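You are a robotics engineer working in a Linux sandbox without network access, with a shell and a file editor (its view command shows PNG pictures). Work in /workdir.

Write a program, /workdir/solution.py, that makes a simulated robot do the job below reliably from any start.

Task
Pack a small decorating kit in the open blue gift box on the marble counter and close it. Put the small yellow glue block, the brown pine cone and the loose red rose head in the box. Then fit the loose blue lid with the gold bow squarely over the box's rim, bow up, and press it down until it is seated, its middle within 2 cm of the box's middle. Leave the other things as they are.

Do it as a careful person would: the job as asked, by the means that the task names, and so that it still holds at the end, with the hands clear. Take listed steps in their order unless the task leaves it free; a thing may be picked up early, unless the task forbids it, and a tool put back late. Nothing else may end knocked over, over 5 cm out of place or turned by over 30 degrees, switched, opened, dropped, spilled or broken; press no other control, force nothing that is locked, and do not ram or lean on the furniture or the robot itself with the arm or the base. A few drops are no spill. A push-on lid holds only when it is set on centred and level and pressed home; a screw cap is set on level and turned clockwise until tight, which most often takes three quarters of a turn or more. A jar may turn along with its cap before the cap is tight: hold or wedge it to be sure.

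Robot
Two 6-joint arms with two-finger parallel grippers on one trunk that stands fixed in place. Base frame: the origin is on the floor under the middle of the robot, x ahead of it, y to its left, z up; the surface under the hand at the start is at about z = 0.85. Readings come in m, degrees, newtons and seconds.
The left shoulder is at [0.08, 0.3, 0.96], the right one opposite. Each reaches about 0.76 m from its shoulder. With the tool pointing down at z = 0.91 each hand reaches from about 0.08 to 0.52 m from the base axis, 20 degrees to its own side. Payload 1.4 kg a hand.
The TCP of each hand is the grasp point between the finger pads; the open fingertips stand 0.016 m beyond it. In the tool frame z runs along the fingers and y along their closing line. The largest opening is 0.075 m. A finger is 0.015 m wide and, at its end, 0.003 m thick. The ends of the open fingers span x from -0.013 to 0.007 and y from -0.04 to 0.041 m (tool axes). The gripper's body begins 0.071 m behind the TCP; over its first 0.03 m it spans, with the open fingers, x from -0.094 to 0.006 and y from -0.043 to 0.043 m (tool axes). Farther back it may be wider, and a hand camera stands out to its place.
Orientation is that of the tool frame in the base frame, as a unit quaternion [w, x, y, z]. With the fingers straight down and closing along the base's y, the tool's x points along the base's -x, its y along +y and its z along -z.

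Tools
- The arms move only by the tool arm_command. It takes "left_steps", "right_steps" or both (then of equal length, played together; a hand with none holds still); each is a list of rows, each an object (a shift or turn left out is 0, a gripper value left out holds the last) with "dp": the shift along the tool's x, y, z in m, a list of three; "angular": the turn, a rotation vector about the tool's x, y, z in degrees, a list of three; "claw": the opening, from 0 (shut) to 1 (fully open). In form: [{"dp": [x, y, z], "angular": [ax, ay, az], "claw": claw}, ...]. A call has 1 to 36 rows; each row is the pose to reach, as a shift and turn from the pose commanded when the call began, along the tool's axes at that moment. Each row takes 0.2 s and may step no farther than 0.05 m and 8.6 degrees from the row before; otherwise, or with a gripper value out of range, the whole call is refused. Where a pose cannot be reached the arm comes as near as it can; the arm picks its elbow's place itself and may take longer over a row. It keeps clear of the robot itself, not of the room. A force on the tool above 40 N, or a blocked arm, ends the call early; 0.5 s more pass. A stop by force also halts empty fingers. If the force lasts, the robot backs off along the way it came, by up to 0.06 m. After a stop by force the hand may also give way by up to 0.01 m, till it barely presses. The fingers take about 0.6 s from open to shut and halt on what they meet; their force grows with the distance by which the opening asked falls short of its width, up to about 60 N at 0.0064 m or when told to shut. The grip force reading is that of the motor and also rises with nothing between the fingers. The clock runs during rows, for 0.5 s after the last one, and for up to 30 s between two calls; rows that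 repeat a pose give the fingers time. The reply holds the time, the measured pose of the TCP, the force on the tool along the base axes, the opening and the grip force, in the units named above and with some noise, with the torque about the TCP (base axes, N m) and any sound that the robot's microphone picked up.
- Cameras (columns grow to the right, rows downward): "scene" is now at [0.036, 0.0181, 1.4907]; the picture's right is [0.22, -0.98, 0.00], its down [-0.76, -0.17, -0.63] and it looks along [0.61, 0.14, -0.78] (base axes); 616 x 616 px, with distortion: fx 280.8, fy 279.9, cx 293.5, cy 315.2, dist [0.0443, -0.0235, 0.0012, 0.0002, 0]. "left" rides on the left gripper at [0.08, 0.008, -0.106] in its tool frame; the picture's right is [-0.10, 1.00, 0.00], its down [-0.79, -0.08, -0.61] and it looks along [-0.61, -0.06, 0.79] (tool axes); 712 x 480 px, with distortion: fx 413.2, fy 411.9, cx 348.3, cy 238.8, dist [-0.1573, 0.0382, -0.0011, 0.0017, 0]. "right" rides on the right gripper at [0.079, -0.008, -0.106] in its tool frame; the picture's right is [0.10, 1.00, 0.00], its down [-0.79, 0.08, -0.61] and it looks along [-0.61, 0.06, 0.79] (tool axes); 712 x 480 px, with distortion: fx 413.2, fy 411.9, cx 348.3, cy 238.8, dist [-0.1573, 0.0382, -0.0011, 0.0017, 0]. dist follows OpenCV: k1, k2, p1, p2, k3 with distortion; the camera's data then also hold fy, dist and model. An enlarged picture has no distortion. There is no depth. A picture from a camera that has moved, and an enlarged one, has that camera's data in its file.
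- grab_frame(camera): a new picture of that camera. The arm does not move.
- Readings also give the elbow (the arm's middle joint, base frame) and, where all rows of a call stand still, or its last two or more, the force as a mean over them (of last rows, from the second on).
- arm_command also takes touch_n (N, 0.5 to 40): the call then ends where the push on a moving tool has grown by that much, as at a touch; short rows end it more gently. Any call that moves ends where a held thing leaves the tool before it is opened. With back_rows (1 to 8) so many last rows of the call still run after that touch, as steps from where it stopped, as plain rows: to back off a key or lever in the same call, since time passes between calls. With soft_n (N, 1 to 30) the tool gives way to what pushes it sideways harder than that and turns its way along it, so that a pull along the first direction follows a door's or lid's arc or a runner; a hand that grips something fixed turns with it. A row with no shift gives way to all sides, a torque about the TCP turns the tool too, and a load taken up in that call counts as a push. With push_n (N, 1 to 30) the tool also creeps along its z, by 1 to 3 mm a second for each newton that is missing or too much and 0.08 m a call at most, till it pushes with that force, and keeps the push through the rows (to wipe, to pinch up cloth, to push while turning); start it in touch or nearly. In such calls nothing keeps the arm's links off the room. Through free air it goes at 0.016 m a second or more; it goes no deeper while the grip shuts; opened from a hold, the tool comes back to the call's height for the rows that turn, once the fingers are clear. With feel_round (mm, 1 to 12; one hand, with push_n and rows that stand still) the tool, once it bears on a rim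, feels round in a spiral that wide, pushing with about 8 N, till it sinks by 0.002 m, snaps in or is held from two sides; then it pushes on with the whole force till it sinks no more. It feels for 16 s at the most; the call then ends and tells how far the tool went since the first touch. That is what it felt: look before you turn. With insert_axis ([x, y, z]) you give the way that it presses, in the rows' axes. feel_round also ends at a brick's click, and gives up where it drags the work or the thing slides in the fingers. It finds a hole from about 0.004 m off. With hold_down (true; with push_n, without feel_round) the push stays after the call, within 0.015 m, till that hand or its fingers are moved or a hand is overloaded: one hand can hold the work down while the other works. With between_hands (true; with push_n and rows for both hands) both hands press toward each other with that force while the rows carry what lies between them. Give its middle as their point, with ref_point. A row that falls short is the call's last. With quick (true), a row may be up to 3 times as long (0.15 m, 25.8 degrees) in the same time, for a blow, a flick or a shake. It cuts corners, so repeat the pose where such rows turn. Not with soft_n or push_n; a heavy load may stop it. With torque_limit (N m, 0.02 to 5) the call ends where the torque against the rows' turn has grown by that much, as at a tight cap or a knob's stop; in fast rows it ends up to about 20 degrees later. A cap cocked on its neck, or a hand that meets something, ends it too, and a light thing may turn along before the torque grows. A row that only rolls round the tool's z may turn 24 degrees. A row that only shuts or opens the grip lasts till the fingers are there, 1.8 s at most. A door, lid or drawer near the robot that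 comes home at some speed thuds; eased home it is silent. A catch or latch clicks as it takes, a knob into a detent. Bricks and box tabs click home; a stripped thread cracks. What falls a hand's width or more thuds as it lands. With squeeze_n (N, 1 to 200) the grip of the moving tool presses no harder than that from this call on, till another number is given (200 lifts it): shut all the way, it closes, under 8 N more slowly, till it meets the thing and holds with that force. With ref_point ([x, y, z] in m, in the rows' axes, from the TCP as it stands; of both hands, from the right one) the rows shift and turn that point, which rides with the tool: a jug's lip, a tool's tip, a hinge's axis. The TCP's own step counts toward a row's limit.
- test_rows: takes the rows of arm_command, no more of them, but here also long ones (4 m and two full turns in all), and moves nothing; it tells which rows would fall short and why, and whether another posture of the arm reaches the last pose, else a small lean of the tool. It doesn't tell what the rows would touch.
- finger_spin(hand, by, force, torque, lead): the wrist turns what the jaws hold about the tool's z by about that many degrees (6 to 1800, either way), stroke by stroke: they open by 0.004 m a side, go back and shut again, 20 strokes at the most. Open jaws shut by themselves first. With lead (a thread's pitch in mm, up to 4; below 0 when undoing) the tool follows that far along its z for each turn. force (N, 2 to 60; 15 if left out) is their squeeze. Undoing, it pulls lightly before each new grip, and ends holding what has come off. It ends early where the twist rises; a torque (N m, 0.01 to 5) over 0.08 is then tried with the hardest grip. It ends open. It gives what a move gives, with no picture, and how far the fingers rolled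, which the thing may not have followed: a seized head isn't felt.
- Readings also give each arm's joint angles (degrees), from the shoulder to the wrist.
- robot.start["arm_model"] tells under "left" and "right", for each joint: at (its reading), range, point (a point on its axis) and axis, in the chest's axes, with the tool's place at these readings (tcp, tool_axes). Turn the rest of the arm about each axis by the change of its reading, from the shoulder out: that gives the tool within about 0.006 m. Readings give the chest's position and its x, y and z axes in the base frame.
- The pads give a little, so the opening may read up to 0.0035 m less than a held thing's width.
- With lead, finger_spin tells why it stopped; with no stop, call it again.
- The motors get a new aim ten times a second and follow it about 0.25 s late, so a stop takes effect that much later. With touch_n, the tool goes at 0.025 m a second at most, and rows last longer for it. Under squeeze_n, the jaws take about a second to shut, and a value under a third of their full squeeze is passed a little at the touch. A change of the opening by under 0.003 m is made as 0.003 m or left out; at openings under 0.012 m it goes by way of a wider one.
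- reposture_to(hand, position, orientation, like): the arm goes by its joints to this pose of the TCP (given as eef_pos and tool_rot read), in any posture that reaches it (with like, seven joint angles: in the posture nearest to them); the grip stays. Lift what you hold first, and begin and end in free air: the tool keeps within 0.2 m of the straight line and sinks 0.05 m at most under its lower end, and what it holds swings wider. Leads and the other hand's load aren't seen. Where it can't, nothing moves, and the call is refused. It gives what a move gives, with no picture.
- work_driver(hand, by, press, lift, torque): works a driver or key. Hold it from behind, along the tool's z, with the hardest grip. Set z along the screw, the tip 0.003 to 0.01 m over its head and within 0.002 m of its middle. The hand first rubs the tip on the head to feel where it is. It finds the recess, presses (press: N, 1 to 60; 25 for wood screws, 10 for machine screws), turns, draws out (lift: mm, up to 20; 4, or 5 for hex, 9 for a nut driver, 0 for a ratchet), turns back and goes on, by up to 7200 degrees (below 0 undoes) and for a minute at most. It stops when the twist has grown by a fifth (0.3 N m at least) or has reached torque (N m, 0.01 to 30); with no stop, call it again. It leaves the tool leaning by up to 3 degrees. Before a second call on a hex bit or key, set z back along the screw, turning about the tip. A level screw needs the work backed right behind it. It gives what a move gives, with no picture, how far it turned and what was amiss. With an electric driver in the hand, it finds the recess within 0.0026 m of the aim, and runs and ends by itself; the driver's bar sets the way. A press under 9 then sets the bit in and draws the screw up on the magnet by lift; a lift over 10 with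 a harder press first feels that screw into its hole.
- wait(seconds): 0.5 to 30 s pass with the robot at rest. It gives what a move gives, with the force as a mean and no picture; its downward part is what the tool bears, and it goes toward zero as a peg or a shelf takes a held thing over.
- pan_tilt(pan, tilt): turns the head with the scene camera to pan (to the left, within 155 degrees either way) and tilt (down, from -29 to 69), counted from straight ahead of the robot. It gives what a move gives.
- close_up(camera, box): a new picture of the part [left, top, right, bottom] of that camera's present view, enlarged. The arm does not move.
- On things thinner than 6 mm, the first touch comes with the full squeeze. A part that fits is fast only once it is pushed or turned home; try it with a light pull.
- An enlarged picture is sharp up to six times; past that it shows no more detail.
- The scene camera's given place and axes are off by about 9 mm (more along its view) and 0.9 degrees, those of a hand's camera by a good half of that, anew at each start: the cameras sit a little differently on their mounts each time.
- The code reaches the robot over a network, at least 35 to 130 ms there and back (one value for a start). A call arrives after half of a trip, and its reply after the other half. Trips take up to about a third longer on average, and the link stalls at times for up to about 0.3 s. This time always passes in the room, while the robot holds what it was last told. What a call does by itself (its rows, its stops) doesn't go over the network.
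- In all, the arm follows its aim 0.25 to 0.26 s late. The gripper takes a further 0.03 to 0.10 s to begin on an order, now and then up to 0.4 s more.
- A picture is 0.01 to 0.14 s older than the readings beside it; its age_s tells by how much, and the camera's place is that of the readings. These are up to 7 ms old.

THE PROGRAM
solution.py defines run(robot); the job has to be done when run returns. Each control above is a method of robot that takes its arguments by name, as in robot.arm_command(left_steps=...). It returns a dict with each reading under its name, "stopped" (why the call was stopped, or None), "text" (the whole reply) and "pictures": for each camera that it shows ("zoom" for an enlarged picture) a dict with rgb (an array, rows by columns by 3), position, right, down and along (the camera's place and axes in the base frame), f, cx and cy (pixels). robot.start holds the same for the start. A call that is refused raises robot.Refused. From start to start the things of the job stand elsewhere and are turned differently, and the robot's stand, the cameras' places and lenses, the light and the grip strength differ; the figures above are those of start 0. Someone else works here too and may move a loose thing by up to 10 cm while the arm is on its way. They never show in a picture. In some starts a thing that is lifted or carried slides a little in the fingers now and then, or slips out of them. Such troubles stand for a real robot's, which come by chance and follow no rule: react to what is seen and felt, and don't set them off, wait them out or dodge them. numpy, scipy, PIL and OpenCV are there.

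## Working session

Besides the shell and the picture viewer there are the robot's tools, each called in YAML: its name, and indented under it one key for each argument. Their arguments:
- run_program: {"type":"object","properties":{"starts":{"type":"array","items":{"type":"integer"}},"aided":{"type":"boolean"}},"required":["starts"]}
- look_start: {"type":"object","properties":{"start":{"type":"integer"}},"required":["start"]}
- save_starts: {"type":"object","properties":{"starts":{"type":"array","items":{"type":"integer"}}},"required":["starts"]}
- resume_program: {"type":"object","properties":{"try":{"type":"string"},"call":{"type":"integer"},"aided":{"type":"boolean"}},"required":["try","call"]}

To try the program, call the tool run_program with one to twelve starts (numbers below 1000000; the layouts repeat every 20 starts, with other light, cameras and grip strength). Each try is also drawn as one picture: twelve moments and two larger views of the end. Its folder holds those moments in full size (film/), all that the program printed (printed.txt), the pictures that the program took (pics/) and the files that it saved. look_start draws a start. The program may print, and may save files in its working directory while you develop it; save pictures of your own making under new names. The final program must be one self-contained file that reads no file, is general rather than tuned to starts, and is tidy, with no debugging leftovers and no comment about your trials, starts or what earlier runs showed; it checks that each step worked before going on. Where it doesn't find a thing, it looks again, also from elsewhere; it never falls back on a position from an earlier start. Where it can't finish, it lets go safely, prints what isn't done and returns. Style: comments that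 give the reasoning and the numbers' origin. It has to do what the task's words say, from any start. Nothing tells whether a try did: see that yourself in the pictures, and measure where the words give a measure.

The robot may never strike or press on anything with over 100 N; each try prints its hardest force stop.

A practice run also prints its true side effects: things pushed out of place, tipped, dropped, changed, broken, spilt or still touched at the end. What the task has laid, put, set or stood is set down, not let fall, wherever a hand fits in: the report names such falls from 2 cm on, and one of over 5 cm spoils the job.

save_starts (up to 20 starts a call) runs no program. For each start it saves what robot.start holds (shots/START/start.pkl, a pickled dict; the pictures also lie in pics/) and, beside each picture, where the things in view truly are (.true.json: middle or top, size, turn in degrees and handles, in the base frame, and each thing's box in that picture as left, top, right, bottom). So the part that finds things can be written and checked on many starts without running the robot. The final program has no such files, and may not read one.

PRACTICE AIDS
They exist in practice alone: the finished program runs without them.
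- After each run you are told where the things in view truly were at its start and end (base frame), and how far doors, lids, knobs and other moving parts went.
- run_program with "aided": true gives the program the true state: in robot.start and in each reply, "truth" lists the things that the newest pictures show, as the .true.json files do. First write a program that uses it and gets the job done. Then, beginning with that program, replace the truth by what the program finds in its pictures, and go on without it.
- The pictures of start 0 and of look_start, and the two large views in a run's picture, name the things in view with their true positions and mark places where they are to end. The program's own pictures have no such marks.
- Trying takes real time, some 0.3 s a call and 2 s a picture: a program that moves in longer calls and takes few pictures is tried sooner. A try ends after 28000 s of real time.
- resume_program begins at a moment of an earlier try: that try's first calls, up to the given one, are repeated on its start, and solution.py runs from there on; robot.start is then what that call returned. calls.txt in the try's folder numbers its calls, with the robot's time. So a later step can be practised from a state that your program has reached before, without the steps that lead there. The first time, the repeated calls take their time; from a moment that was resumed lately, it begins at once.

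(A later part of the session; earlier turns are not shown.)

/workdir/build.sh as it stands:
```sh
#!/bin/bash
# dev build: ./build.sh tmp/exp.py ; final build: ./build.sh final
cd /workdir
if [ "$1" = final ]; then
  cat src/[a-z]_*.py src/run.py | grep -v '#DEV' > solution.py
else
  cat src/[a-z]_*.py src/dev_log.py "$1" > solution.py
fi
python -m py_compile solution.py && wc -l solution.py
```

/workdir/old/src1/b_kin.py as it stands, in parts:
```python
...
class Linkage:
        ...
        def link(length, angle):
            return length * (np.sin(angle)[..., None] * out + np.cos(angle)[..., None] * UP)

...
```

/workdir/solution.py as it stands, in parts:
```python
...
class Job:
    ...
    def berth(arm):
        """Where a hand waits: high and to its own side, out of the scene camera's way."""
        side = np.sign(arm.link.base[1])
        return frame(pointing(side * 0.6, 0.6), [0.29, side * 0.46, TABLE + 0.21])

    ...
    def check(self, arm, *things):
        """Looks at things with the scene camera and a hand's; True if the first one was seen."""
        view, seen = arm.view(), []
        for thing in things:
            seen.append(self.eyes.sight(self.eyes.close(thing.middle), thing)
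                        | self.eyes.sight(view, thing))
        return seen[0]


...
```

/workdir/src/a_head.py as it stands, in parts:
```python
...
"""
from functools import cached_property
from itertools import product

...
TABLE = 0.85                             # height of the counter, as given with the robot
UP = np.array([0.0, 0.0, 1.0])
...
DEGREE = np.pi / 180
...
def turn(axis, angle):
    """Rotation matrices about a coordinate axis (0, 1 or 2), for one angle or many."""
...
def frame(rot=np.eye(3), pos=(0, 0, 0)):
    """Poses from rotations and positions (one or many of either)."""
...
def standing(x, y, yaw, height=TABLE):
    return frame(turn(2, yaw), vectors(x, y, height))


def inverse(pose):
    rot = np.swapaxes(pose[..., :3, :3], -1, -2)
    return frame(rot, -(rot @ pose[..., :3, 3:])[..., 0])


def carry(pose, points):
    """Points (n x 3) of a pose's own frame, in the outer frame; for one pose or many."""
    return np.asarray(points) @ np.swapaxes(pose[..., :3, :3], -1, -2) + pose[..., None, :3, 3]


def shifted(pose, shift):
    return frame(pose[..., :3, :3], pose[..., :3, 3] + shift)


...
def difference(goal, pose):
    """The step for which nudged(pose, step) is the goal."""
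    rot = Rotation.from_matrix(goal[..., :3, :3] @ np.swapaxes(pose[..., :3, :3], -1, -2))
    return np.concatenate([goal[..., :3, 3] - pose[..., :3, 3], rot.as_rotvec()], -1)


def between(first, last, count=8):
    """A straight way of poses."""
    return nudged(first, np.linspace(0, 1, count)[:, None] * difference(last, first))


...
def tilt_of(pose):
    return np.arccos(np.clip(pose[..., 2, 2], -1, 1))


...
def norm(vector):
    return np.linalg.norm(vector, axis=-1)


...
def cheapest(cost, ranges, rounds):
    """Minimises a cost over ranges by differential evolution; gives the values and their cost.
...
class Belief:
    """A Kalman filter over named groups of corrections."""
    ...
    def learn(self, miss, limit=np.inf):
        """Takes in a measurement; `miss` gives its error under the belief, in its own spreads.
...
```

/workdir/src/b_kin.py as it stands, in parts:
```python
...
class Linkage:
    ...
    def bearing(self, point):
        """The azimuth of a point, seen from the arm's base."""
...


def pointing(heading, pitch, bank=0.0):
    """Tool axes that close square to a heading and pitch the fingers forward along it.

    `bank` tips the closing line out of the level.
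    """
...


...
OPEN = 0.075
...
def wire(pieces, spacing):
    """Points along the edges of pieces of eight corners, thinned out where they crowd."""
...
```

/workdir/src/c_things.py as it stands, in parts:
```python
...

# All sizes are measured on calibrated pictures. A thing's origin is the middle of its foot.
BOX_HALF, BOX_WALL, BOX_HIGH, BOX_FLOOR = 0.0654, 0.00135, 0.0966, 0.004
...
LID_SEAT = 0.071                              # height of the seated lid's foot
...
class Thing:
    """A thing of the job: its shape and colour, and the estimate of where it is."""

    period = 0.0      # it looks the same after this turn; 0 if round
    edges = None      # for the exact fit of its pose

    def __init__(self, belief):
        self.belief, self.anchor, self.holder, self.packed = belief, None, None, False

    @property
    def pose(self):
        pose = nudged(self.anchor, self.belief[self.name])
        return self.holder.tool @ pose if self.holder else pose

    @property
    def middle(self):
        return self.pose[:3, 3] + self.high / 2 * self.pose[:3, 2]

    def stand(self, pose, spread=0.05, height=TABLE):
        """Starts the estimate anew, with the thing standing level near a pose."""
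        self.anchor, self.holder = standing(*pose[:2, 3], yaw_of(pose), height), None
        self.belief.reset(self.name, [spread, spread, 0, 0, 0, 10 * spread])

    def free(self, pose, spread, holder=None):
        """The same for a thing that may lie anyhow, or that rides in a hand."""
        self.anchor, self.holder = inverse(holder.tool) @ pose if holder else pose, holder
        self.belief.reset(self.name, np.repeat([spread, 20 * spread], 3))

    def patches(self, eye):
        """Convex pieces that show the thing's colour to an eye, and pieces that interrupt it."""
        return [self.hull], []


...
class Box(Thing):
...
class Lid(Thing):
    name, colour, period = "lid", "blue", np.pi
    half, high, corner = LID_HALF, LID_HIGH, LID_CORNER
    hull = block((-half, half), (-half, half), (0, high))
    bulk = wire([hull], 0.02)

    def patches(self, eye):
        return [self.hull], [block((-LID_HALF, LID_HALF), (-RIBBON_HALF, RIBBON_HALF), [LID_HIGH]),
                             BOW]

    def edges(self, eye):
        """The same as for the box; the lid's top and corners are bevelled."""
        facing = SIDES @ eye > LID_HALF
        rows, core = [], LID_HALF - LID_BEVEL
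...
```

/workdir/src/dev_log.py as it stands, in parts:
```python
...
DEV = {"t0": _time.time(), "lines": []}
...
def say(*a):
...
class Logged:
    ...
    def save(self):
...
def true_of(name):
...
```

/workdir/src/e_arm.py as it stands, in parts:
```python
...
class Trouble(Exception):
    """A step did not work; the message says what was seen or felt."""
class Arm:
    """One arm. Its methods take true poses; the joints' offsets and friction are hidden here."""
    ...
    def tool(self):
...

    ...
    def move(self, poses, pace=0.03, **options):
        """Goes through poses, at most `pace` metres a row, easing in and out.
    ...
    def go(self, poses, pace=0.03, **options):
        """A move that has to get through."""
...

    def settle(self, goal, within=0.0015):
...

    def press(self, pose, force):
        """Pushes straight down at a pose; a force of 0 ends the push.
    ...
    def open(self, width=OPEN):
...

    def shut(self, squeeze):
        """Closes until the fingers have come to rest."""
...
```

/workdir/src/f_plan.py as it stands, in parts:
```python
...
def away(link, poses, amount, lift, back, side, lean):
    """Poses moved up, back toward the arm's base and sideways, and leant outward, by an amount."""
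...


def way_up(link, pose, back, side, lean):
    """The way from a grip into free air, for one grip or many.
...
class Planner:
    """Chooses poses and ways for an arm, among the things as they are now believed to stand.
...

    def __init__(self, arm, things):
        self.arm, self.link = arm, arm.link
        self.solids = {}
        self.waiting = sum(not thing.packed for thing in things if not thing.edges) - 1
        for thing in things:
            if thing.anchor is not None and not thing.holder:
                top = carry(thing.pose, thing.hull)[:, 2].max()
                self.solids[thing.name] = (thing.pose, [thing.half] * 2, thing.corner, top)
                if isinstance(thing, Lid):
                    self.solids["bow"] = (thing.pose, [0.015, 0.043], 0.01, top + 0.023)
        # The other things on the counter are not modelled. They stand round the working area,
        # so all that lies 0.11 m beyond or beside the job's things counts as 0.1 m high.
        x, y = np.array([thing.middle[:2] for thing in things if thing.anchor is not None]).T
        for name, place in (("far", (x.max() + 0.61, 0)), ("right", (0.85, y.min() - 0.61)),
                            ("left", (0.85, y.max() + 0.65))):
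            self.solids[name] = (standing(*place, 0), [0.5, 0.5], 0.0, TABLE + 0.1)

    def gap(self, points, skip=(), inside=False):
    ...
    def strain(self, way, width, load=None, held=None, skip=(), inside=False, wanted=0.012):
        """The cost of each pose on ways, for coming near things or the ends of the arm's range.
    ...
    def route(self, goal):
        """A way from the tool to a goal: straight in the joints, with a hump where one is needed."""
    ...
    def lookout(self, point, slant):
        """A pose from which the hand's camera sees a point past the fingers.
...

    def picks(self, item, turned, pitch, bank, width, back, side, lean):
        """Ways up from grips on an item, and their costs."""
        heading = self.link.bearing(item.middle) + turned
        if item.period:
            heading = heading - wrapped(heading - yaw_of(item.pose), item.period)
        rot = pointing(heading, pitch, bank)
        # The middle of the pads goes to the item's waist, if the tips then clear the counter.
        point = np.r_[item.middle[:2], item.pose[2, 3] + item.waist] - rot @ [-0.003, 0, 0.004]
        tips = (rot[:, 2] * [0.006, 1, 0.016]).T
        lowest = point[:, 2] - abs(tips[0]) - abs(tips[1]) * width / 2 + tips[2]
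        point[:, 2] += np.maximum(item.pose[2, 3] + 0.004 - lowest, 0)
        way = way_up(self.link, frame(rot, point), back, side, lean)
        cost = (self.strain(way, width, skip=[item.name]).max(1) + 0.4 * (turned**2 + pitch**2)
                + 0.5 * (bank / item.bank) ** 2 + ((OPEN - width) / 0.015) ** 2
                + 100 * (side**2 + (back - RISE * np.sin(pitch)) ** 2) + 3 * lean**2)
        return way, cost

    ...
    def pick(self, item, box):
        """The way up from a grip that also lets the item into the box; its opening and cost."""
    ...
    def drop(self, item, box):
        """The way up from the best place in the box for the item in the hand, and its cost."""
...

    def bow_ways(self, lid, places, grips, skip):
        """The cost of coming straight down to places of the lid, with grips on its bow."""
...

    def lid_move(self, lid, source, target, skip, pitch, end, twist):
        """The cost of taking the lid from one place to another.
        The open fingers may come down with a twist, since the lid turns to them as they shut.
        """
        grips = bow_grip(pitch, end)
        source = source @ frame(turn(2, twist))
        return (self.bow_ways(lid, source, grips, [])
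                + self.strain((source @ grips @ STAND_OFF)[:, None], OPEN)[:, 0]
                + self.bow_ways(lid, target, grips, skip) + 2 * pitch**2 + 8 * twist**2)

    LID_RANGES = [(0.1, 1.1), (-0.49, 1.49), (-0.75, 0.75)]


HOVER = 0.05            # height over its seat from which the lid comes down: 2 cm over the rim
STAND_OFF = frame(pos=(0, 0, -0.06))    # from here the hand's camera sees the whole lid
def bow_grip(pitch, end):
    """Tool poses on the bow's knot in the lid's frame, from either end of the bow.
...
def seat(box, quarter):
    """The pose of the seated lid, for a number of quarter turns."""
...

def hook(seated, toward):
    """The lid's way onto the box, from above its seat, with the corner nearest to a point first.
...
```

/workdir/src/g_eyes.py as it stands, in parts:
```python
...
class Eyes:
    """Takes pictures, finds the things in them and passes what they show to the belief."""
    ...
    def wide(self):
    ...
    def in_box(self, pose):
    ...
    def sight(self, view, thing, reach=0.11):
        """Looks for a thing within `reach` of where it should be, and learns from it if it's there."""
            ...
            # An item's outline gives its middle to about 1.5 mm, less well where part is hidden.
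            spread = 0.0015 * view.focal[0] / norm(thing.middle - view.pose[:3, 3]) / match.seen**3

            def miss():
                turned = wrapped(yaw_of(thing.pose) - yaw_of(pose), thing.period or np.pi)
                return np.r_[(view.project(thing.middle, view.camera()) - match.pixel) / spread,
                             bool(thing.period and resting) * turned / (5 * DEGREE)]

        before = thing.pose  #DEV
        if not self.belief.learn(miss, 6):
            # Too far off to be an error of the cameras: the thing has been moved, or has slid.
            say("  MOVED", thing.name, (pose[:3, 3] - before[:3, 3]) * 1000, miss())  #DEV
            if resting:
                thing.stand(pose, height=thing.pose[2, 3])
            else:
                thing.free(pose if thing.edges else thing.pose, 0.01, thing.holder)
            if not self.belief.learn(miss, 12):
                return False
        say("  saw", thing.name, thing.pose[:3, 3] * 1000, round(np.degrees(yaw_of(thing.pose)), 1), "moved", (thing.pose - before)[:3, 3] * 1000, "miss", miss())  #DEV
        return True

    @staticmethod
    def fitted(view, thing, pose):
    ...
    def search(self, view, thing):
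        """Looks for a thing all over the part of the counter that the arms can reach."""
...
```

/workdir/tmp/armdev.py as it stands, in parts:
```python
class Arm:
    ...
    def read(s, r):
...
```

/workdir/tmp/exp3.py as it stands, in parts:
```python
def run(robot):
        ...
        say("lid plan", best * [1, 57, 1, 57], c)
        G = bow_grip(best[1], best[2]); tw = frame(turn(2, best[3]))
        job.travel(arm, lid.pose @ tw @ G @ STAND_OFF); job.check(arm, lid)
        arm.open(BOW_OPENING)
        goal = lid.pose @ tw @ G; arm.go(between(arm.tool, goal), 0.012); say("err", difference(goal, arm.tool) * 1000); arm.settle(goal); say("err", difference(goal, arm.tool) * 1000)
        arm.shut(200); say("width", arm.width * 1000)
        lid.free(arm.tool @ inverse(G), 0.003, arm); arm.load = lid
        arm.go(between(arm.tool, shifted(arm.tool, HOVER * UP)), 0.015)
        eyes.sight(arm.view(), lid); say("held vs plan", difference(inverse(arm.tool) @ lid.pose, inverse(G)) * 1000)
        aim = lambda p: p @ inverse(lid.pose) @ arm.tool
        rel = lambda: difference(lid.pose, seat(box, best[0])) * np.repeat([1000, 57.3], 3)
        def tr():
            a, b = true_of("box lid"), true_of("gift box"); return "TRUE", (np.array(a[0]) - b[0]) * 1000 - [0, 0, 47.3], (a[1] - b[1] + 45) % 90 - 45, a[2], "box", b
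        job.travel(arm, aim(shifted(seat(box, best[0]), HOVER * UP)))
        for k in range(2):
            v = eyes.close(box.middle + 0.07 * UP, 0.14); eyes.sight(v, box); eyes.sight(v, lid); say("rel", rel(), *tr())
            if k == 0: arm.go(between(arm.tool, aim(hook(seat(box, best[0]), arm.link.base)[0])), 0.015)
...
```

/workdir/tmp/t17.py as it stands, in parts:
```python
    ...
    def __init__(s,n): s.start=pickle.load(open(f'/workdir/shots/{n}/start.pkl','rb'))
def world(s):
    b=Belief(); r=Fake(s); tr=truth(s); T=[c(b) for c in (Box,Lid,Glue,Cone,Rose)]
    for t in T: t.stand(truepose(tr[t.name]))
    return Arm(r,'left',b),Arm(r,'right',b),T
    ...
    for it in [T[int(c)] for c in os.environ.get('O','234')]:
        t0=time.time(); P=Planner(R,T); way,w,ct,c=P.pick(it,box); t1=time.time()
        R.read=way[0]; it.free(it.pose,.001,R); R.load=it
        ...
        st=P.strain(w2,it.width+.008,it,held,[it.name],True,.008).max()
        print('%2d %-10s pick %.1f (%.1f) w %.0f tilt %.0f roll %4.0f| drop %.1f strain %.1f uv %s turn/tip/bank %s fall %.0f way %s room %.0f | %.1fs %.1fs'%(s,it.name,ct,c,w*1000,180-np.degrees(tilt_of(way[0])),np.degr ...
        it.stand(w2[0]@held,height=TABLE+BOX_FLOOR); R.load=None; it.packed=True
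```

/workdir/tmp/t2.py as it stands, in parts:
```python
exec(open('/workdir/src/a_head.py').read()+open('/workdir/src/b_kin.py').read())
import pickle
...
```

```bash
cd /workdir; python - <<'EOF'
p='src/f_plan.py'; s=open(p).read()
s=s.replace('''    def __init__(self, arm, things):
        self.arm, self.link = arm, arm.link
''','''    def __init__(self, arm, things, area):
        self.arm, self.link = arm, arm.link
''')
s=s.replace('''        # The other things on the counter are not modelled. They stand round the working area,
        # so all that lies 0.11 m beyond or beside the job's things counts as 0.1 m high.
        x, y = np.array([thing.middle[:2] for thing in things if thing.anchor is not None]).T
        for name, place in (("far", (x.max() + 0.61, 0)), ("right", (0.85, y.min() - 0.61)),
                            ("left", (0.85, y.max() + 0.65))):
            self.solids[name] = (standing(*place, 0), [0.5, 0.5], 0.0, TABLE + 0.1)
''','''        # The other things on the counter are not modelled. They stand round the area where the
        # job's things were seen, so all that lies 0.11 m beyond or beside it counts as 0.1 m high.
        (near, right), (far, left) = area
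        for name, place in (("far", (far + 0.61, 0)), ("right", (0.85, right - 0.61)),
                            ("left", (0.85, left + 0.65))):
            self.solids[name] = (standing(*place, 0), [0.5, 0.5], 0.0, TABLE + 0.1)
        # Within that area the counter is sure to be there to set something down on.
        self.spots = [(near + 0.02, max(far, near + 0.04)), (right, left), (-np.pi, np.pi)]
''')
s=s.replace('''    def picks(self, item,''','''    def way_out(self):
        """The way up into free air from where the hand is."""
        arm = self.arm
        held = inverse(arm.tool) @ arm.load.pose if arm.load else None
        box = self.solids.get(Box.name)
        inside = bool(box) and abs((inverse(box[0]) @ arm.tool)[:2, 3]).max() < BOX_HALF

        def cost(back, side, lean):
            way = way_up(self.link, arm.tool, back, side, lean)
            return (self.strain(way, arm.width, arm.load, held, inside=inside).mean(1)
                    + 100 * (side**2 + back**2) + 3 * lean**2)

        return way_up(self.link, arm.tool, *cheapest(cost, self.WAY_RANGES, 10)[0])

    def set_down(self, wanted):
        """The way up from a free spot on the counter, near a wanted point, for the hand's load."""
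        arm, load = self.arm, self.arm.load
        held = inverse(arm.tool) @ load.pose

        def ways(x, y, yaw, *way):
            return way_up(self.link, standing(x, y, yaw) @ inverse(held), *way)

        def cost(x, y, yaw, back, side, lean):
            way = ways(x, y, yaw, back, side, lean)
            return (self.strain(way, OPEN, load, held, wanted=0.03).max(1) + 3 * lean**2
                    + 20 * np.hypot(x - wanted[0], y - wanted[1]) + 100 * (side**2 + back**2))

        return ways(*cheapest(cost, self.spots + self.WAY_RANGES, 30)[0])

    def picks(self, item,''')
s=s.replace('''    LID_RANGES = [(0.1, 1.1), (-0.49, 1.49), (-0.75, 0.75)]
''','''    def closing(self, lid, box, source, quarter, *grip):
        """The cost of taking the lid onto the box, which the hook pushes 1 cm farther away."""
        outward = turn(2, self.link.bearing(box.middle))[:, 0]
        return self.lid_move(lid, source, shifted(seat(box, quarter), 0.01 * outward), [box.name], *grip)

    GRIP_RANGES = [(0.1, 1.1), (-0.49, 1.49), (-0.75, 0.75)]
    CLOSING_RANGES = [(-0.49, 3.49)] + GRIP_RANGES
''')
open(p,'w').write(s)

p='src/g_eyes.py'; s=open(p).read()
s=s.replace('''        before = thing.pose  #DEV
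''','''        before = thing.pose
''')
s=s.replace('''            if not self.belief.learn(miss, 12):
                return False
''','''            if not self.belief.learn(miss, 12):
                return False
            if thing is self.box:
                for item in filter(lambda item: item.packed, self.things):
                    item.stand(thing.pose @ inverse(before) @ item.pose, 0.01, TABLE + BOX_FLOOR)
''')
open(p,'w').write(s)
EOF
cat > src/h_job.py <<'EOF'


# ---------------------------------------------------------------- the job

class Job:
    """The steps of the job. Each checks its outcome and raises Trouble if it did not work."""

    def __init__(self, robot):
        self.robot, belief = robot, Belief()
        self.left, self.right = self.arms = [Arm(robot, side, belief) for side in ("left", "right")]
        self.things = [kind(belief) for kind in (Box, Lid, Glue, Cone, Rose)]
        self.box, self.lid, *self.items = self.things
        self.eyes = Eyes(robot, belief, self.arms, self.things)
        self.places, self.measured = [], []
        DEV["job"] = self  #DEV

    # ---- getting about

    def planner(self, arm):
        self.places += [thing.middle[:2] for thing in self.things
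                        if thing.anchor is not None and not thing.holder]
        return Planner(arm, self.things, (np.min(self.places, 0), np.max(self.places, 0)))

    def travel(self, arm, goal):
        arm.go(self.planner(arm).route(goal))

    @staticmethod
    def berth(arm):
        """Where a hand waits: high and to its own side, out of the scene camera's way."""
        side = np.sign(arm.link.base[1])
        return frame(pointing(side * 0.6, 0.6), [0.29, side * 0.46, TABLE + 0.21])

    def park(self, *arms):
        for arm in arms:
            if norm(arm.tool[:3, 3] - self.berth(arm)[:3, 3]) > 0.03:
                self.travel(arm, self.berth(arm))

    def other(self, arm):
        return self.left if arm is self.right else self.right

    def begin(self):
        """Clears the view and looks for all things. Nothing near the hands is higher than the box."""
        for arm in self.arms:
            arm.view(self.robot.start["pictures"][arm.side])
            arm.go(between(arm.tool, away(arm.link, arm.tool, 1, 0.13, 0.02, 0, 0.2)))
            arm.view()
            arm.go(between(arm.tool, self.berth(arm)))
        self.robot.pan_tilt(pan=0, tilt=50)
        view = self.eyes.wide()
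        for thing in self.things:
            self.eyes.search(view, thing)

    def ready(self, arm):
        """Gives an arm the counter to itself; two looks at the box then tell its offsets."""
        self.park(self.other(arm))
        if arm not in self.measured:
            for slant in (0.4, -0.5):
                self.travel(arm, self.planner(arm).lookout(self.box.middle, slant))
                self.check(arm, self.box)
            self.measured.append(arm)

    # ---- looking

    def check(self, arm, *things):
        """Looks at things with the scene camera and a hand's; True if the first one was seen."""
        view, seen = arm.view(), []
        for thing in things:
            seen.append(self.eyes.sight(self.eyes.close(thing.middle), thing)
                        | self.eyes.sight(view, thing))
            truth_of(thing, arm)  #DEV
        return seen[0]

    def stays(self, arm, thing, planned, within):
        """Whether a thing is still about where it was when the hand's way was planned."""
        if not self.check(arm, thing):
            raise Trouble(f"the {thing.name} is not seen where it was")
        step = difference(thing.pose, planned)
        return norm(step[:3]) < within and (not thing.period or norm(step[3:]) < 10 * DEGREE)

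    def find(self, thing):
        """Makes sure of a thing's place, looking from elsewhere if need be; False if it is unseen."""
        eyes = self.eyes
        if thing.anchor is not None and eyes.sight(eyes.close(thing.middle), thing):
            return True
        self.park(*self.arms)
        if thing.anchor is not None and eyes.sight(eyes.close(thing.middle), thing):
            return True
        return eyes.search(eyes.wide(), thing)

    # ---- packing

    def pack(self, item):
        """Takes an item one step nearer to being packed."""
        if not item.holder:
            if not self.find(item):
                raise Trouble(f"the {item.name} is nowhere to be seen")
            if self.eyes.in_box(item.pose):
                item.packed = True
                return
            self.take(item)
        self.put(item.holder, item)

    def take(self, item):
        arm = self.right
        self.ready(arm)
        way, width, taking, total = self.planner(arm).pick(item, self.box)
        say("PICK", item.name, "cost", round(taking, 1), round(total, 1), "width", round(width * 1000), "tilt", round(180 - np.degrees(tilt_of(way[0]))))  #DEV
        if taking > Planner.FAILS:
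            raise Trouble(f"no hand can get at the {item.name}")
        planned = item.pose

        def follow():
            return shifted(way, (item.pose - planned)[:3, 3])

        self.travel(arm, way[-1])
        if not self.stays(arm, item, planned, 0.015):
            raise Trouble(f"the {item.name} has been moved")
        arm.go(follow()[:2:-1], 0.015, claw=width / OPEN)
        if not self.stays(arm, item, planned, 0.015):
            raise Trouble(f"the {item.name} has been moved")
        way = follow()
        arm.go(way[2::-1], 0.01)
        say("  err", difference(way[0], arm.tool) * 1000)  #DEV
        arm.settle(way[0], 0.002)
        say("  err", difference(way[0], arm.tool) * 1000)  #DEV
        arm.shut(item.squeeze)
        say("  width", round(arm.width * 1000, 1), arm.reply[arm.side + "_gripper_force"])  #DEV
        if arm.width < 0.015:
            raise Trouble(f"the fingers missed the {item.name}")
        # The fingers have centred it between them.
        held = inverse(arm.tool) @ item.pose
        held[1, 3] -= carry(inverse(arm.tool), [item.middle])[0, 1]
        arm.hold(item, held)
        arm.go(way[1:], 0.015)

    def put(self, arm, item):
        box = self.box
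        self.check(arm, item)
        say("  width", round(arm.width * 1000, 1))  #DEV
        planner = self.planner(arm)
        way, cost = planner.drop(item, box)
        say("DROP", item.name, "cost", round(cost, 1), "uv", planner.last[:2] * 1000, "turn/tip/bank", np.degrees(planner.last[2:5]), "fall", round(planner.last[5] * 1000), "tilt", round(180 - np.degrees(tilt_of(way[0]))))  #DEV
        planned = box.pose
        self.travel(arm, way[-1])
        if not self.stays(arm, box, planned, 0.015):
            raise Trouble("the box has been moved")
        way = box.pose @ inverse(planned) @ way
        arm.go(way[:4:-1], 0.012)
        say("  err", difference(way[5], arm.tool) * 1000)  #DEV
        arm.go(way[4::-1], 0.01)
        say("  err", difference(way[0], arm.tool) * 1000, arm.reply[arm.side + "_force"], round(arm.width * 1000, 1))  #DEV
        arm.settle(way[0], 0.003)
        self.check(arm, box, item)  #DEV
        arm.release(arm.width + 0.01, TABLE + BOX_FLOOR)
        arm.go(way[1:], 0.012)
        arm.open()
        item.packed = self.check(arm, item, box) and self.eyes.in_box(item.pose)

    # ---- closing

    def closed(self):
        """Whether the lid is believed to be seated. On the rim it would be 13 mm or 10 degrees off."""
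        pose = self.lid.pose
        return (self.eyes.in_box(pose) and abs(pose[2, 3] - TABLE - LID_SEAT) < 0.007
                and tilt_of(pose) < 5 * DEGREE)

    def close(self):
        """Takes the lid one step nearer to being seated."""
        lid, box = self.lid, self.box
        if not lid.holder:
            for thing in (box, lid):
                if not self.find(thing):
                    raise Trouble(f"the {thing.name} is nowhere to be seen")
            if self.closed():
                lid.packed = True
                return
            arm, grip, spot = self.lid_plan()
            self.take_lid(arm, *grip)
            if spot is not None:
                self.set_down(arm, shifted(spot, np.array([[0.0], [HOVER]]) * UP) @ inverse(arm.held))
                return
        self.fit(lid.holder)

    def lid_plan(self):
        """The arm that takes the lid, its grip, and the spot where it hands it over, if it has to."""
        lid, box = self.lid, self.box
        planners = [self.planner(arm) for arm in self.arms]
        plans = []
        for planner in planners:
            best, cost = cheapest(partial(planner.closing, lid, box, lid.pose[None]),
                                  Planner.CLOSING_RANGES, 25)
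            plans.append((cost, planner.arm, best[1:], None))
        for first, second in permutations(planners):
            def relay(x, y, yaw, *values):
                spot = standing(x, y, yaw)
                return (first.lid_move(lid, lid.pose[None], spot, [], *values[:3])
                        + second.closing(lid, box, spot, *values[3:]))

            if min(plan[0] for plan in plans) > 6:
                best, cost = cheapest(
                    relay, first.spots + Planner.GRIP_RANGES + Planner.CLOSING_RANGES, 50)
                plans.append((cost + 2, first.arm, best[3:6], standing(*best[:3])))
        say("LID plans", [(round(p[0], 1), p[1].side, p[2] * [57.3, 1, 57.3]) for p in plans])  #DEV
        cost, *plan = min(plans, key=lambda plan: plan[0])
        if cost > 2 * Planner.FAILS:
            raise Trouble("no hand can take the lid to the box")
        if plan[0] not in self.measured:
            self.ready(plan[0])
            return self.lid_plan()
        return plan

    def take_lid(self, arm, pitch, end, twist):
        lid, planned, grip = self.lid, self.lid.pose, bow_grip(pitch, end)
        twisted = frame(turn(2, twist)) @ grip
        self.ready(arm)
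        self.travel(arm, planned @ twisted @ STAND_OFF)
        if not self.stays(arm, lid, planned, 0.015):
            raise Trouble("the lid has been moved")
        goal = lid.pose @ twisted
        arm.go(between(arm.tool, goal), 0.012)
        arm.settle(goal)
        arm.shut(lid.squeeze)
        say("  width", round(arm.width * 1000, 1), arm.reply[arm.side + "_gripper_force"])  #DEV
        if not 0.01 < arm.width < 0.022:
            raise Trouble("the fingers did not get the bow's knot")
        arm.hold(lid, inverse(grip))
        arm.go(between(arm.tool, shifted(arm.tool, HOVER * UP)), 0.015)
        self.check(arm, lid)
        say("  held vs plan", difference(arm.held, inverse(grip)) * 1000)  #DEV

    def set_down(self, arm, way):
        """Sets the hand's load on the counter, by a way up from there."""
        self.travel(arm, way[-1])
        arm.go(way[::-1], 0.01)
        arm.press(way[0], 4)
        arm.press(arm.tool, 0)
        arm.release(OPEN, TABLE)
        arm.go(way[1:], 0.015)

    def fit(self, arm):
        lid, box, eyes = self.lid, self.box, self.eyes
        quarters = np.arange(4)
        costs = self.planner(arm).bow_ways(
            lid, np.array([seat(box, quarter) for quarter in quarters]), inverse(arm.held), [box.name])
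        quarter = costs.argmin()
        say("FIT costs", costs)  #DEV

        def way():
            return hook(seat(box, quarter), arm.link.base) @ inverse(arm.held)

        def look():
            view, planned = eyes.close(box.middle + 0.07 * UP, 0.14), box.pose
            if not eyes.sight(view, box) or norm(difference(box.pose, planned)[:3]) > 0.01:
                raise Trouble("the box is not seen where it was")
            if not (eyes.sight(view, lid) or eyes.sight(arm.view(), lid)):
                raise Trouble("the lid is not seen in the hand")
            say("  rel", difference(lid.pose, seat(box, quarter)) * np.repeat([1000, 57.3], 3), *true_rel())  #DEV

        self.travel(arm, shifted(seat(box, quarter), HOVER * UP) @ inverse(arm.held))
        look()
        arm.go(between(arm.tool, way()[0]), 0.015)
        look()
        stages = way()
        arm.settle(stages[0])
        for stage in stages[1:]:
            arm.go(stage, 0.004)
        arm.press(stages[-1], 8)
        say("  err", difference(stages[-1], arm.tool) * 1000)  #DEV
        if (arm.tool - stages[-1])[2, 3] > 0.007:
            raise Trouble("the lid has come down on the rim")
        arm.press(stages[-1], 20)
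        arm.press(stages[-1], 0)
        arm.release(OPEN)
        arm.go(between(arm.tool, shifted(arm.tool, HOVER * UP)), 0.015)
        self.park(arm)

    # ---- trouble

    def recover(self):
        """Notes a lost load and backs the hands out into free air."""
        for arm in self.arms:
            if arm.load and arm.width < 0.008:
                arm.release(arm.width, TABLE)
            elif not arm.load and arm.width < OPEN - 0.025:
                arm.open(arm.width + 0.01)
            if arm.tool[2, 3] < TABLE + 0.15:
                arm.move(self.planner(arm).way_out(), 0.012)
            if not arm.load and arm.width < OPEN - 0.001:
                arm.open()

    def persist(self, step, thing):
        for _ in range(8):
            try:
                step()
            except Trouble as trouble:
                print(f"{thing.name}: {trouble}")
                self.recover()
            if thing.packed:
                return True
        return False

    def work(self):
        self.begin()
        for item in self.items:
            self.persist(partial(self.pack, item), item)
        if all(item.packed for item in self.items):
            self.persist(self.close, self.lid)
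        self.park(*self.arms)
EOF
python - <<'EOF'
p='/workdir/src/a_head.py'; s=open(p).read()
s=s.replace("from functools import cached_property\nfrom itertools import product","from functools import cached_property, partial\nfrom itertools import permutations, product")
open(p,'w').write(s)
p='/workdir/src/e_arm.py'; s=open(p).read()
s+='''
    @property
    def held(self):
        """The load's pose in the tool's axes."""
        return inverse(self.tool) @ self.load.pose

    def hold(self, thing, held):
        self.load = thing
        thing.free(self.tool @ held, 0.003, self)

    def release(self, width, height=None):
        """Lets go of the load, which stays as it is or comes to stand at a height."""
        thing, self.load = self.load, None
        if height is None:
            thing.free(thing.pose, 0.005)
        else:
            thing.stand(thing.pose, 0.01, height)
        self.open(width)
'''
open(p,'w').write(s)
p='/workdir/src/c_things.py'; s=open(p).read()
s=s.replace('''    bulk = wire([hull], 0.02)
''','''    bulk, squeeze = wire([hull], 0.02), 50.0
''')
open(p,'w').write(s)
p='/workdir/src/dev_log.py'; s=open(p).read()
s+='''def true_rel():
    a, b = true_of("box lid"), true_of("gift box")
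    return ("TRUE", (np.array(a[0]) - b[0]) * 1000 - [0, 0, 48.5], (a[1] - b[1] + 45) % 90 - 45, a[2]) if a and b else ()
def truth_of(thing, arm):
    t = true_of({"lid": "box lid"}.get(thing.name, thing.name))
    if t: say("    TRUE", thing.name, t, "est-true", (thing.middle - t[0]) * 1000)
'''
open(p,'w').write(s)
EOF
cat > tmp/full.py <<'EOF'

def run(robot):
    robot = Logged(robot)
    try:
        job = Job(robot); job.work()
        say("DONE", [(t.name, t.packed) for t in job.things[1:]])
    finally:
        robot.save()
EOF
sed -i 's/Planner(R,T)/Planner(R,T,area(T))/g' tmp/t17.py; sed -i 's/^def world(s):/def area(T):\n    p=[t.middle[:2] for t in T]; return np.min(p,0),np.max(p,0)\ndef world(s):/' tmp/t17.py
./build.sh tmp/full.py
```

```text
1614 solution.py
```

run_program:
  starts: [1,7]
  aided: true

```text
start 1: the program ran to its end; ended at 275 s after 157 calls; force stops 0; side effects: none; picture: runs/011_start1/film.png
truly, at the start (base frame, m): glue block middle [0.42, -0.129, 0.861], turned -20.0 degrees; gift box middle [0.467, -0.007, 0.898], turned -175.0 degrees; pine cone middle [0.63, -0.172, 0.878], turned -174.0 degrees; rose head middle [0.51, -0.176, 0.867], turned -89.0 degrees; box lid middle [0.491, 0.21, 0.876], turned 47.0 degrees; fern bunch middle [0.57, -0.582, 0.894], turned -90.0 degrees; fallen leaf middle [0.689, 0.057, 0.852], turned -90.0 degrees; fallen leaf middle [0.741, -0.059, 0.852], turned 60.0 degrees; fallen leaf middle [0.74, 0.035, 0.852], turned -40.0 degrees
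truly, at the end (base frame, m): gift box middle [0.475, -0.014, 0.898], turned -175.0 degrees; box lid middle [0.475, -0.013, 0.947], turned 5.0 degrees; rose petal middle [0.416, -0.613, 0.851], turned 110.0 degrees; fern bunch middle [0.57, -0.582, 0.894], turned -90.0 degrees; dye pail middle [0.529, -0.737, 0.925], turned -90.0 degrees; rose petal middle [0.672, 0.453, 0.852], turned -100.0 degrees
truly, parts that move: blue tape dispenser roll turns from 0 (shut) to 360 (open) degrees: -0 at the start, -0 to -0 on the way, -0 at the end; blue small tape dispenser roll turns from 0 (shut) to 360 (open) degrees: -0 at the start, -0 to -0 on the way, -0 at the end
 850. ] 5.1 moved [-0.3  0.2  0. ] miss [-0.1  0.   0.  -0.   0.2 -0.2]
[125 sz]     TRUE gift box ([0.467, -0.007, 0.898], -175.0, 0, [0.85, 0.947]) est-true [ 1.7 -2.1  0.3]
[125 sz] LID plans [(np.float64(1.8), 'left', array([37.1,  1.3,  0. ])), (np.float64(2.9), 'right', array([53.4,  1. , -7. ]))]
[128 sz]   match lid 0.27 0.36
[128 sz]   match lid 0.64 0.81
[128 sz]   fit lid 0.82 96
[128 sz]   saw lid [491.7 208.3 850. ] -43.2 moved [-1.4 -0.4  0. ] miss [ 0.2  0.1 -0.1 -0.3  0.1 -0.3]
[128 sz]     TRUE lid ([0.491, 0.21, 0.876], 47.0, 0, [0.85, 0.902]) est-true [  0.7  -1.7 -11.2]
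[133 sz]   width 15.3 45.5
[136 sz]   fit lid 0.89 34
[136 sz]   saw lid [487.1 206.9 900.4] -36.3 moved [-2.7 -2.7  1.3] miss [ 0.8  0.1 -0.1  0.  -0.1 -0.1]
[136 sz]   fit lid 0.78 83
[136 sz]   saw lid [488.  207.8 900.8] -35.7 moved [1.  0.9 0.4] miss [-0.1  0.3  0.1 -0.4 -0.4 -0.2]
[136 sz]     TRUE lid ([0.488, 0.21, 0.925], 55.0, 1, [0.898, 0.952]) est-true [ 0.1 -2.3 -9.4]
[136 sz]   held vs plan [   2.4    0.3   -2.1  -86.4   -0.6 -103.2]
[136 sz] FIT costs [688.8 725.    1.3   0. ]
[138 sz]   match gift box 0.48 0.55
[138 sz]   fit gift box 0.94 47
[138 sz]   saw gift box [468.4  -9.5 850. ] 5.2 moved [ 0. -0.  0.] miss [-0.2 -0.3  1.2 -0.  -0.7 -0.2]
[138 sz]   fit lid 0.92 22
[139 l]   fit lid 0.65 70
[139 l]   saw lid [468.3  -7.8 969.6] -84.7 moved [ 0.   0.  -0.1] miss [ 0.4  0.6  0.8 -0.2 -0.2  0.1]
[139 l]   rel [-0.2  1.8 48.6  0.3  0.2  0.2] TRUE [ 1.   2.  44.5] 0.0 1
[141 sz]   match gift box 0.43 0.49
[141 sz]   fit gift box 0.82 40
[141 sz]   saw gift box [468.4  -9.5 850. ] 5.2 moved [-0.1  0.   0. ] miss [-0.6  0.4 -0.8  0.9  4.1  0.7]
[141 sz]   fit lid 0.78 25
[142 l]   fit lid 0.64 68
[142 l]   saw lid [461.8  -5.2 974.4] -85.1 moved [ 0.1  0.  -0.1] miss [-0.2 -0.1  0.6 -0.1 -0.1  0.6]
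[142 l]   rel [-6.6  4.3 53.4 -5.8 -6.8  0.1] TRUE [-9.   8.  47.5] 0.0 8
[150 l]   err [ 0.9  2.1 -0.5  6.7 -2.6  7.6]
[156 sz]   match gift box 0.59 0.58
[156 sz]   fit gift box 0.93 38
[156 sz]   MOVED gift box [ 8.8 -7.5 -0.9] [ -6.1  19.1  -9.5  -6.5 -17.4  -3.4]
[156 sz]   saw gift box [476.1 -16.7 850. ] 4.9 moved [ 7.7 -7.3  0. ] miss [-0.7  0.3 -0.5  0.8  0.5  0. ]
[157 sz]   match lid 0.73 1.0
[157 sz]   fit lid 0.6 91
[157 sz]   saw lid [473.4 -16.6 924.9] -85.5 moved [-2.6  1.2  0.1] miss [ 0.1 -0.  -0.  -0.  -0.   0. ]
[157 sz] DONE [('lid', True), ('glue block', np.True_), ('pine cone', np.True_), ('rose head', np.True_)]
[157 sz] real time 495 s

start 7: the program crashed; ended at 80 s after 50 calls; force stops 0; side effects: glue block is still touched; gift box is still touched; picture: runs/011_start7/film.png
truly, at the start (base frame, m): glue block middle [0.426, -0.257, 0.861], turned 108.0 degrees; gift box middle [0.513, 0.001, 0.898], turned -15.0 degrees; pine cone middle [0.463, -0.16, 0.878], turned 138.0 degrees; rose head middle [0.559, -0.213, 0.867], turned -25.0 degrees; box lid middle [0.607, 0.201, 0.876], turned -98.0 degrees; fallen leaf middle [0.689, 0.057, 0.852], turned -90.0 degrees; fern bunch middle [0.57, -0.582, 0.894], turned -90.0 degrees; fallen leaf middle [0.74, 0.035, 0.852], turned -40.0 degrees
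truly, at the end (base frame, m): glue block middle [0.534, 0.026, 0.867], turned 167.0 degrees; gift box middle [0.513, 0.002, 0.899], turned -15.0 degrees; pine cone middle [0.463, -0.16, 0.878], turned 138.0 degrees; box lid middle [0.607, 0.201, 0.876], turned -98.0 degrees; fallen leaf middle [0.74, 0.035, 0.852], turned -40.0 degrees; blue tape dispenser roll middle [0.856, 0.205, 0.921], turned to -0.0 degrees (shut 0.0, open 360.0); tape dispenser middle [0.854, 0.228, 0.893], turned -86.0 degrees; small tape dispenser middle [0.925, 0.035, 0.889], turned 2.0 degrees; blue small tape dispenser roll middle [0.946, 0.035, 0.914], turned to -0.0 degrees (shut 0.0, open 360.0); rose petal middle [0.672, 0.453, 0.852], turned -100.0 degrees
truly, parts that move: blue tape dispenser roll turns from 0 (shut) to 360 (open) degrees: -0 at the start, -0 to -0 on the way, -0 at the end; blue small tape dispenser roll turns from 0 (shut) to 360 (open) degrees: -0 at the start, -0 to -0 on the way, -0 at the end
 -344.9  976.3] 17.5 moved [ 0.2 -0.6  0. ] miss [0.2 0.  0. ]
[ 42 sz]     TRUE glue block ([0.386, -0.342, 0.986], 106.0, 0, [0.975, 0.997]) est-true [ 8.3 -2.9  1.3]
[ 42 sz]   width 40.3
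[ 42 sz] DROP glue block cost 3.0 uv [14. 32.] turn/tip/bank [44.5  2.7 -3.7] fall 3 tilt 31
[ 45 sz]   match gift box 0.81 1.0
[ 45 sz]   fit gift box 0.86 120
[ 45 sz]   saw gift box [520.6  -0.8 850. ] -14.2 moved [ 0.1 -0.1  0. ] miss [-0.1 -0.   0.6 -0.2 -0.2 -0.1]
[ 45 sz]   match gift box 0.06 0.37
[ 45 sz]     TRUE gift box ([0.513, 0.001, 0.898], -15.0, 0, [0.85, 0.947]) est-true [ 7.6 -1.8  0.3]
[ 46 sz]   err [-0.4 -0.8 -1.6 -2.8 11.4  4. ]
[ 47 sz]   err [-0.2 -1.  -1.9  3.  -2.4 -2.7] [2.9, 0.9, 2.2] 39.8
[ 49 sz]   match gift box 0.64 0.93
[ 49 sz]   fit gift box 0.92 59
[ 49 sz]   saw gift box [520.6  -0.7 850. ] -14.2 moved [-0.  0.  0.] miss [ 0.1 -0.6 -0.2  0.3 -0.1  1.1]
[ 49 sz]     TRUE gift box ([0.513, 0.002, 0.899], -15.0, 0, [0.85, 0.947]) est-true [ 7.6 -2.7 -0.7]
[ 50 sz]   match glue block 0.0 0.0
[ 50 sz] real time 151 s
Traceback (most recent call last):
  File "solution.py", line 1611, in run
    job = Job(robot); job.work()
                      ~~~~~~~~^^
  File "solution.py", line 1560, in work
    self.persist(partial(self.pack, item), item)
    ~~~~~~~~~~~~^^^^^^^^^^^^^^^^^^^^^^^^^^^^^^^^
  File "solution.py", line 1549, in persist
    step()
    ~~~~^^
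  File "solution.py", line 1356, in pack
    self.put(item.holder, item)
    ~~~~~~~~^^^^^^^^^^^^^^^^^^^
  File "solution.py", line 1408, in put
    self.check(arm, box, item)  #DEV
    ~~~~~~~~~~^^^^^^^^^^^^^^^^
  File "solution.py", line 1324, in check
    | self.eyes.sight(view, thing))
      ~~~~~~~~~~~~~~~^^^^^^^^^^^^^
  File "solution.py", line 1184, in sight
    match = Match(view, layer, thing, self.turns(thing, pose, step), width)
  File "solution.py", line 554, in __init__
    _, score, _, (u, v) = cv2.minMaxLoc(cv2.matchTemplate(window, kernel, cv2.TM_CCORR))
                                        ~~~~~~~~~~~~~~~~~^^^^^^^^^^^^^^^^^^^^^^^^^^^^^^
cv2.error: OpenCV(4.12.0) /io/opencv/modules/imgproc/src/templmatch.cpp:1168: error: (-215:Assertion failed) (depth == CV_8U || depth == CV_32F) && type == _templ.type() && _img.dims() <= 2 in function 'matchTemplate'
```

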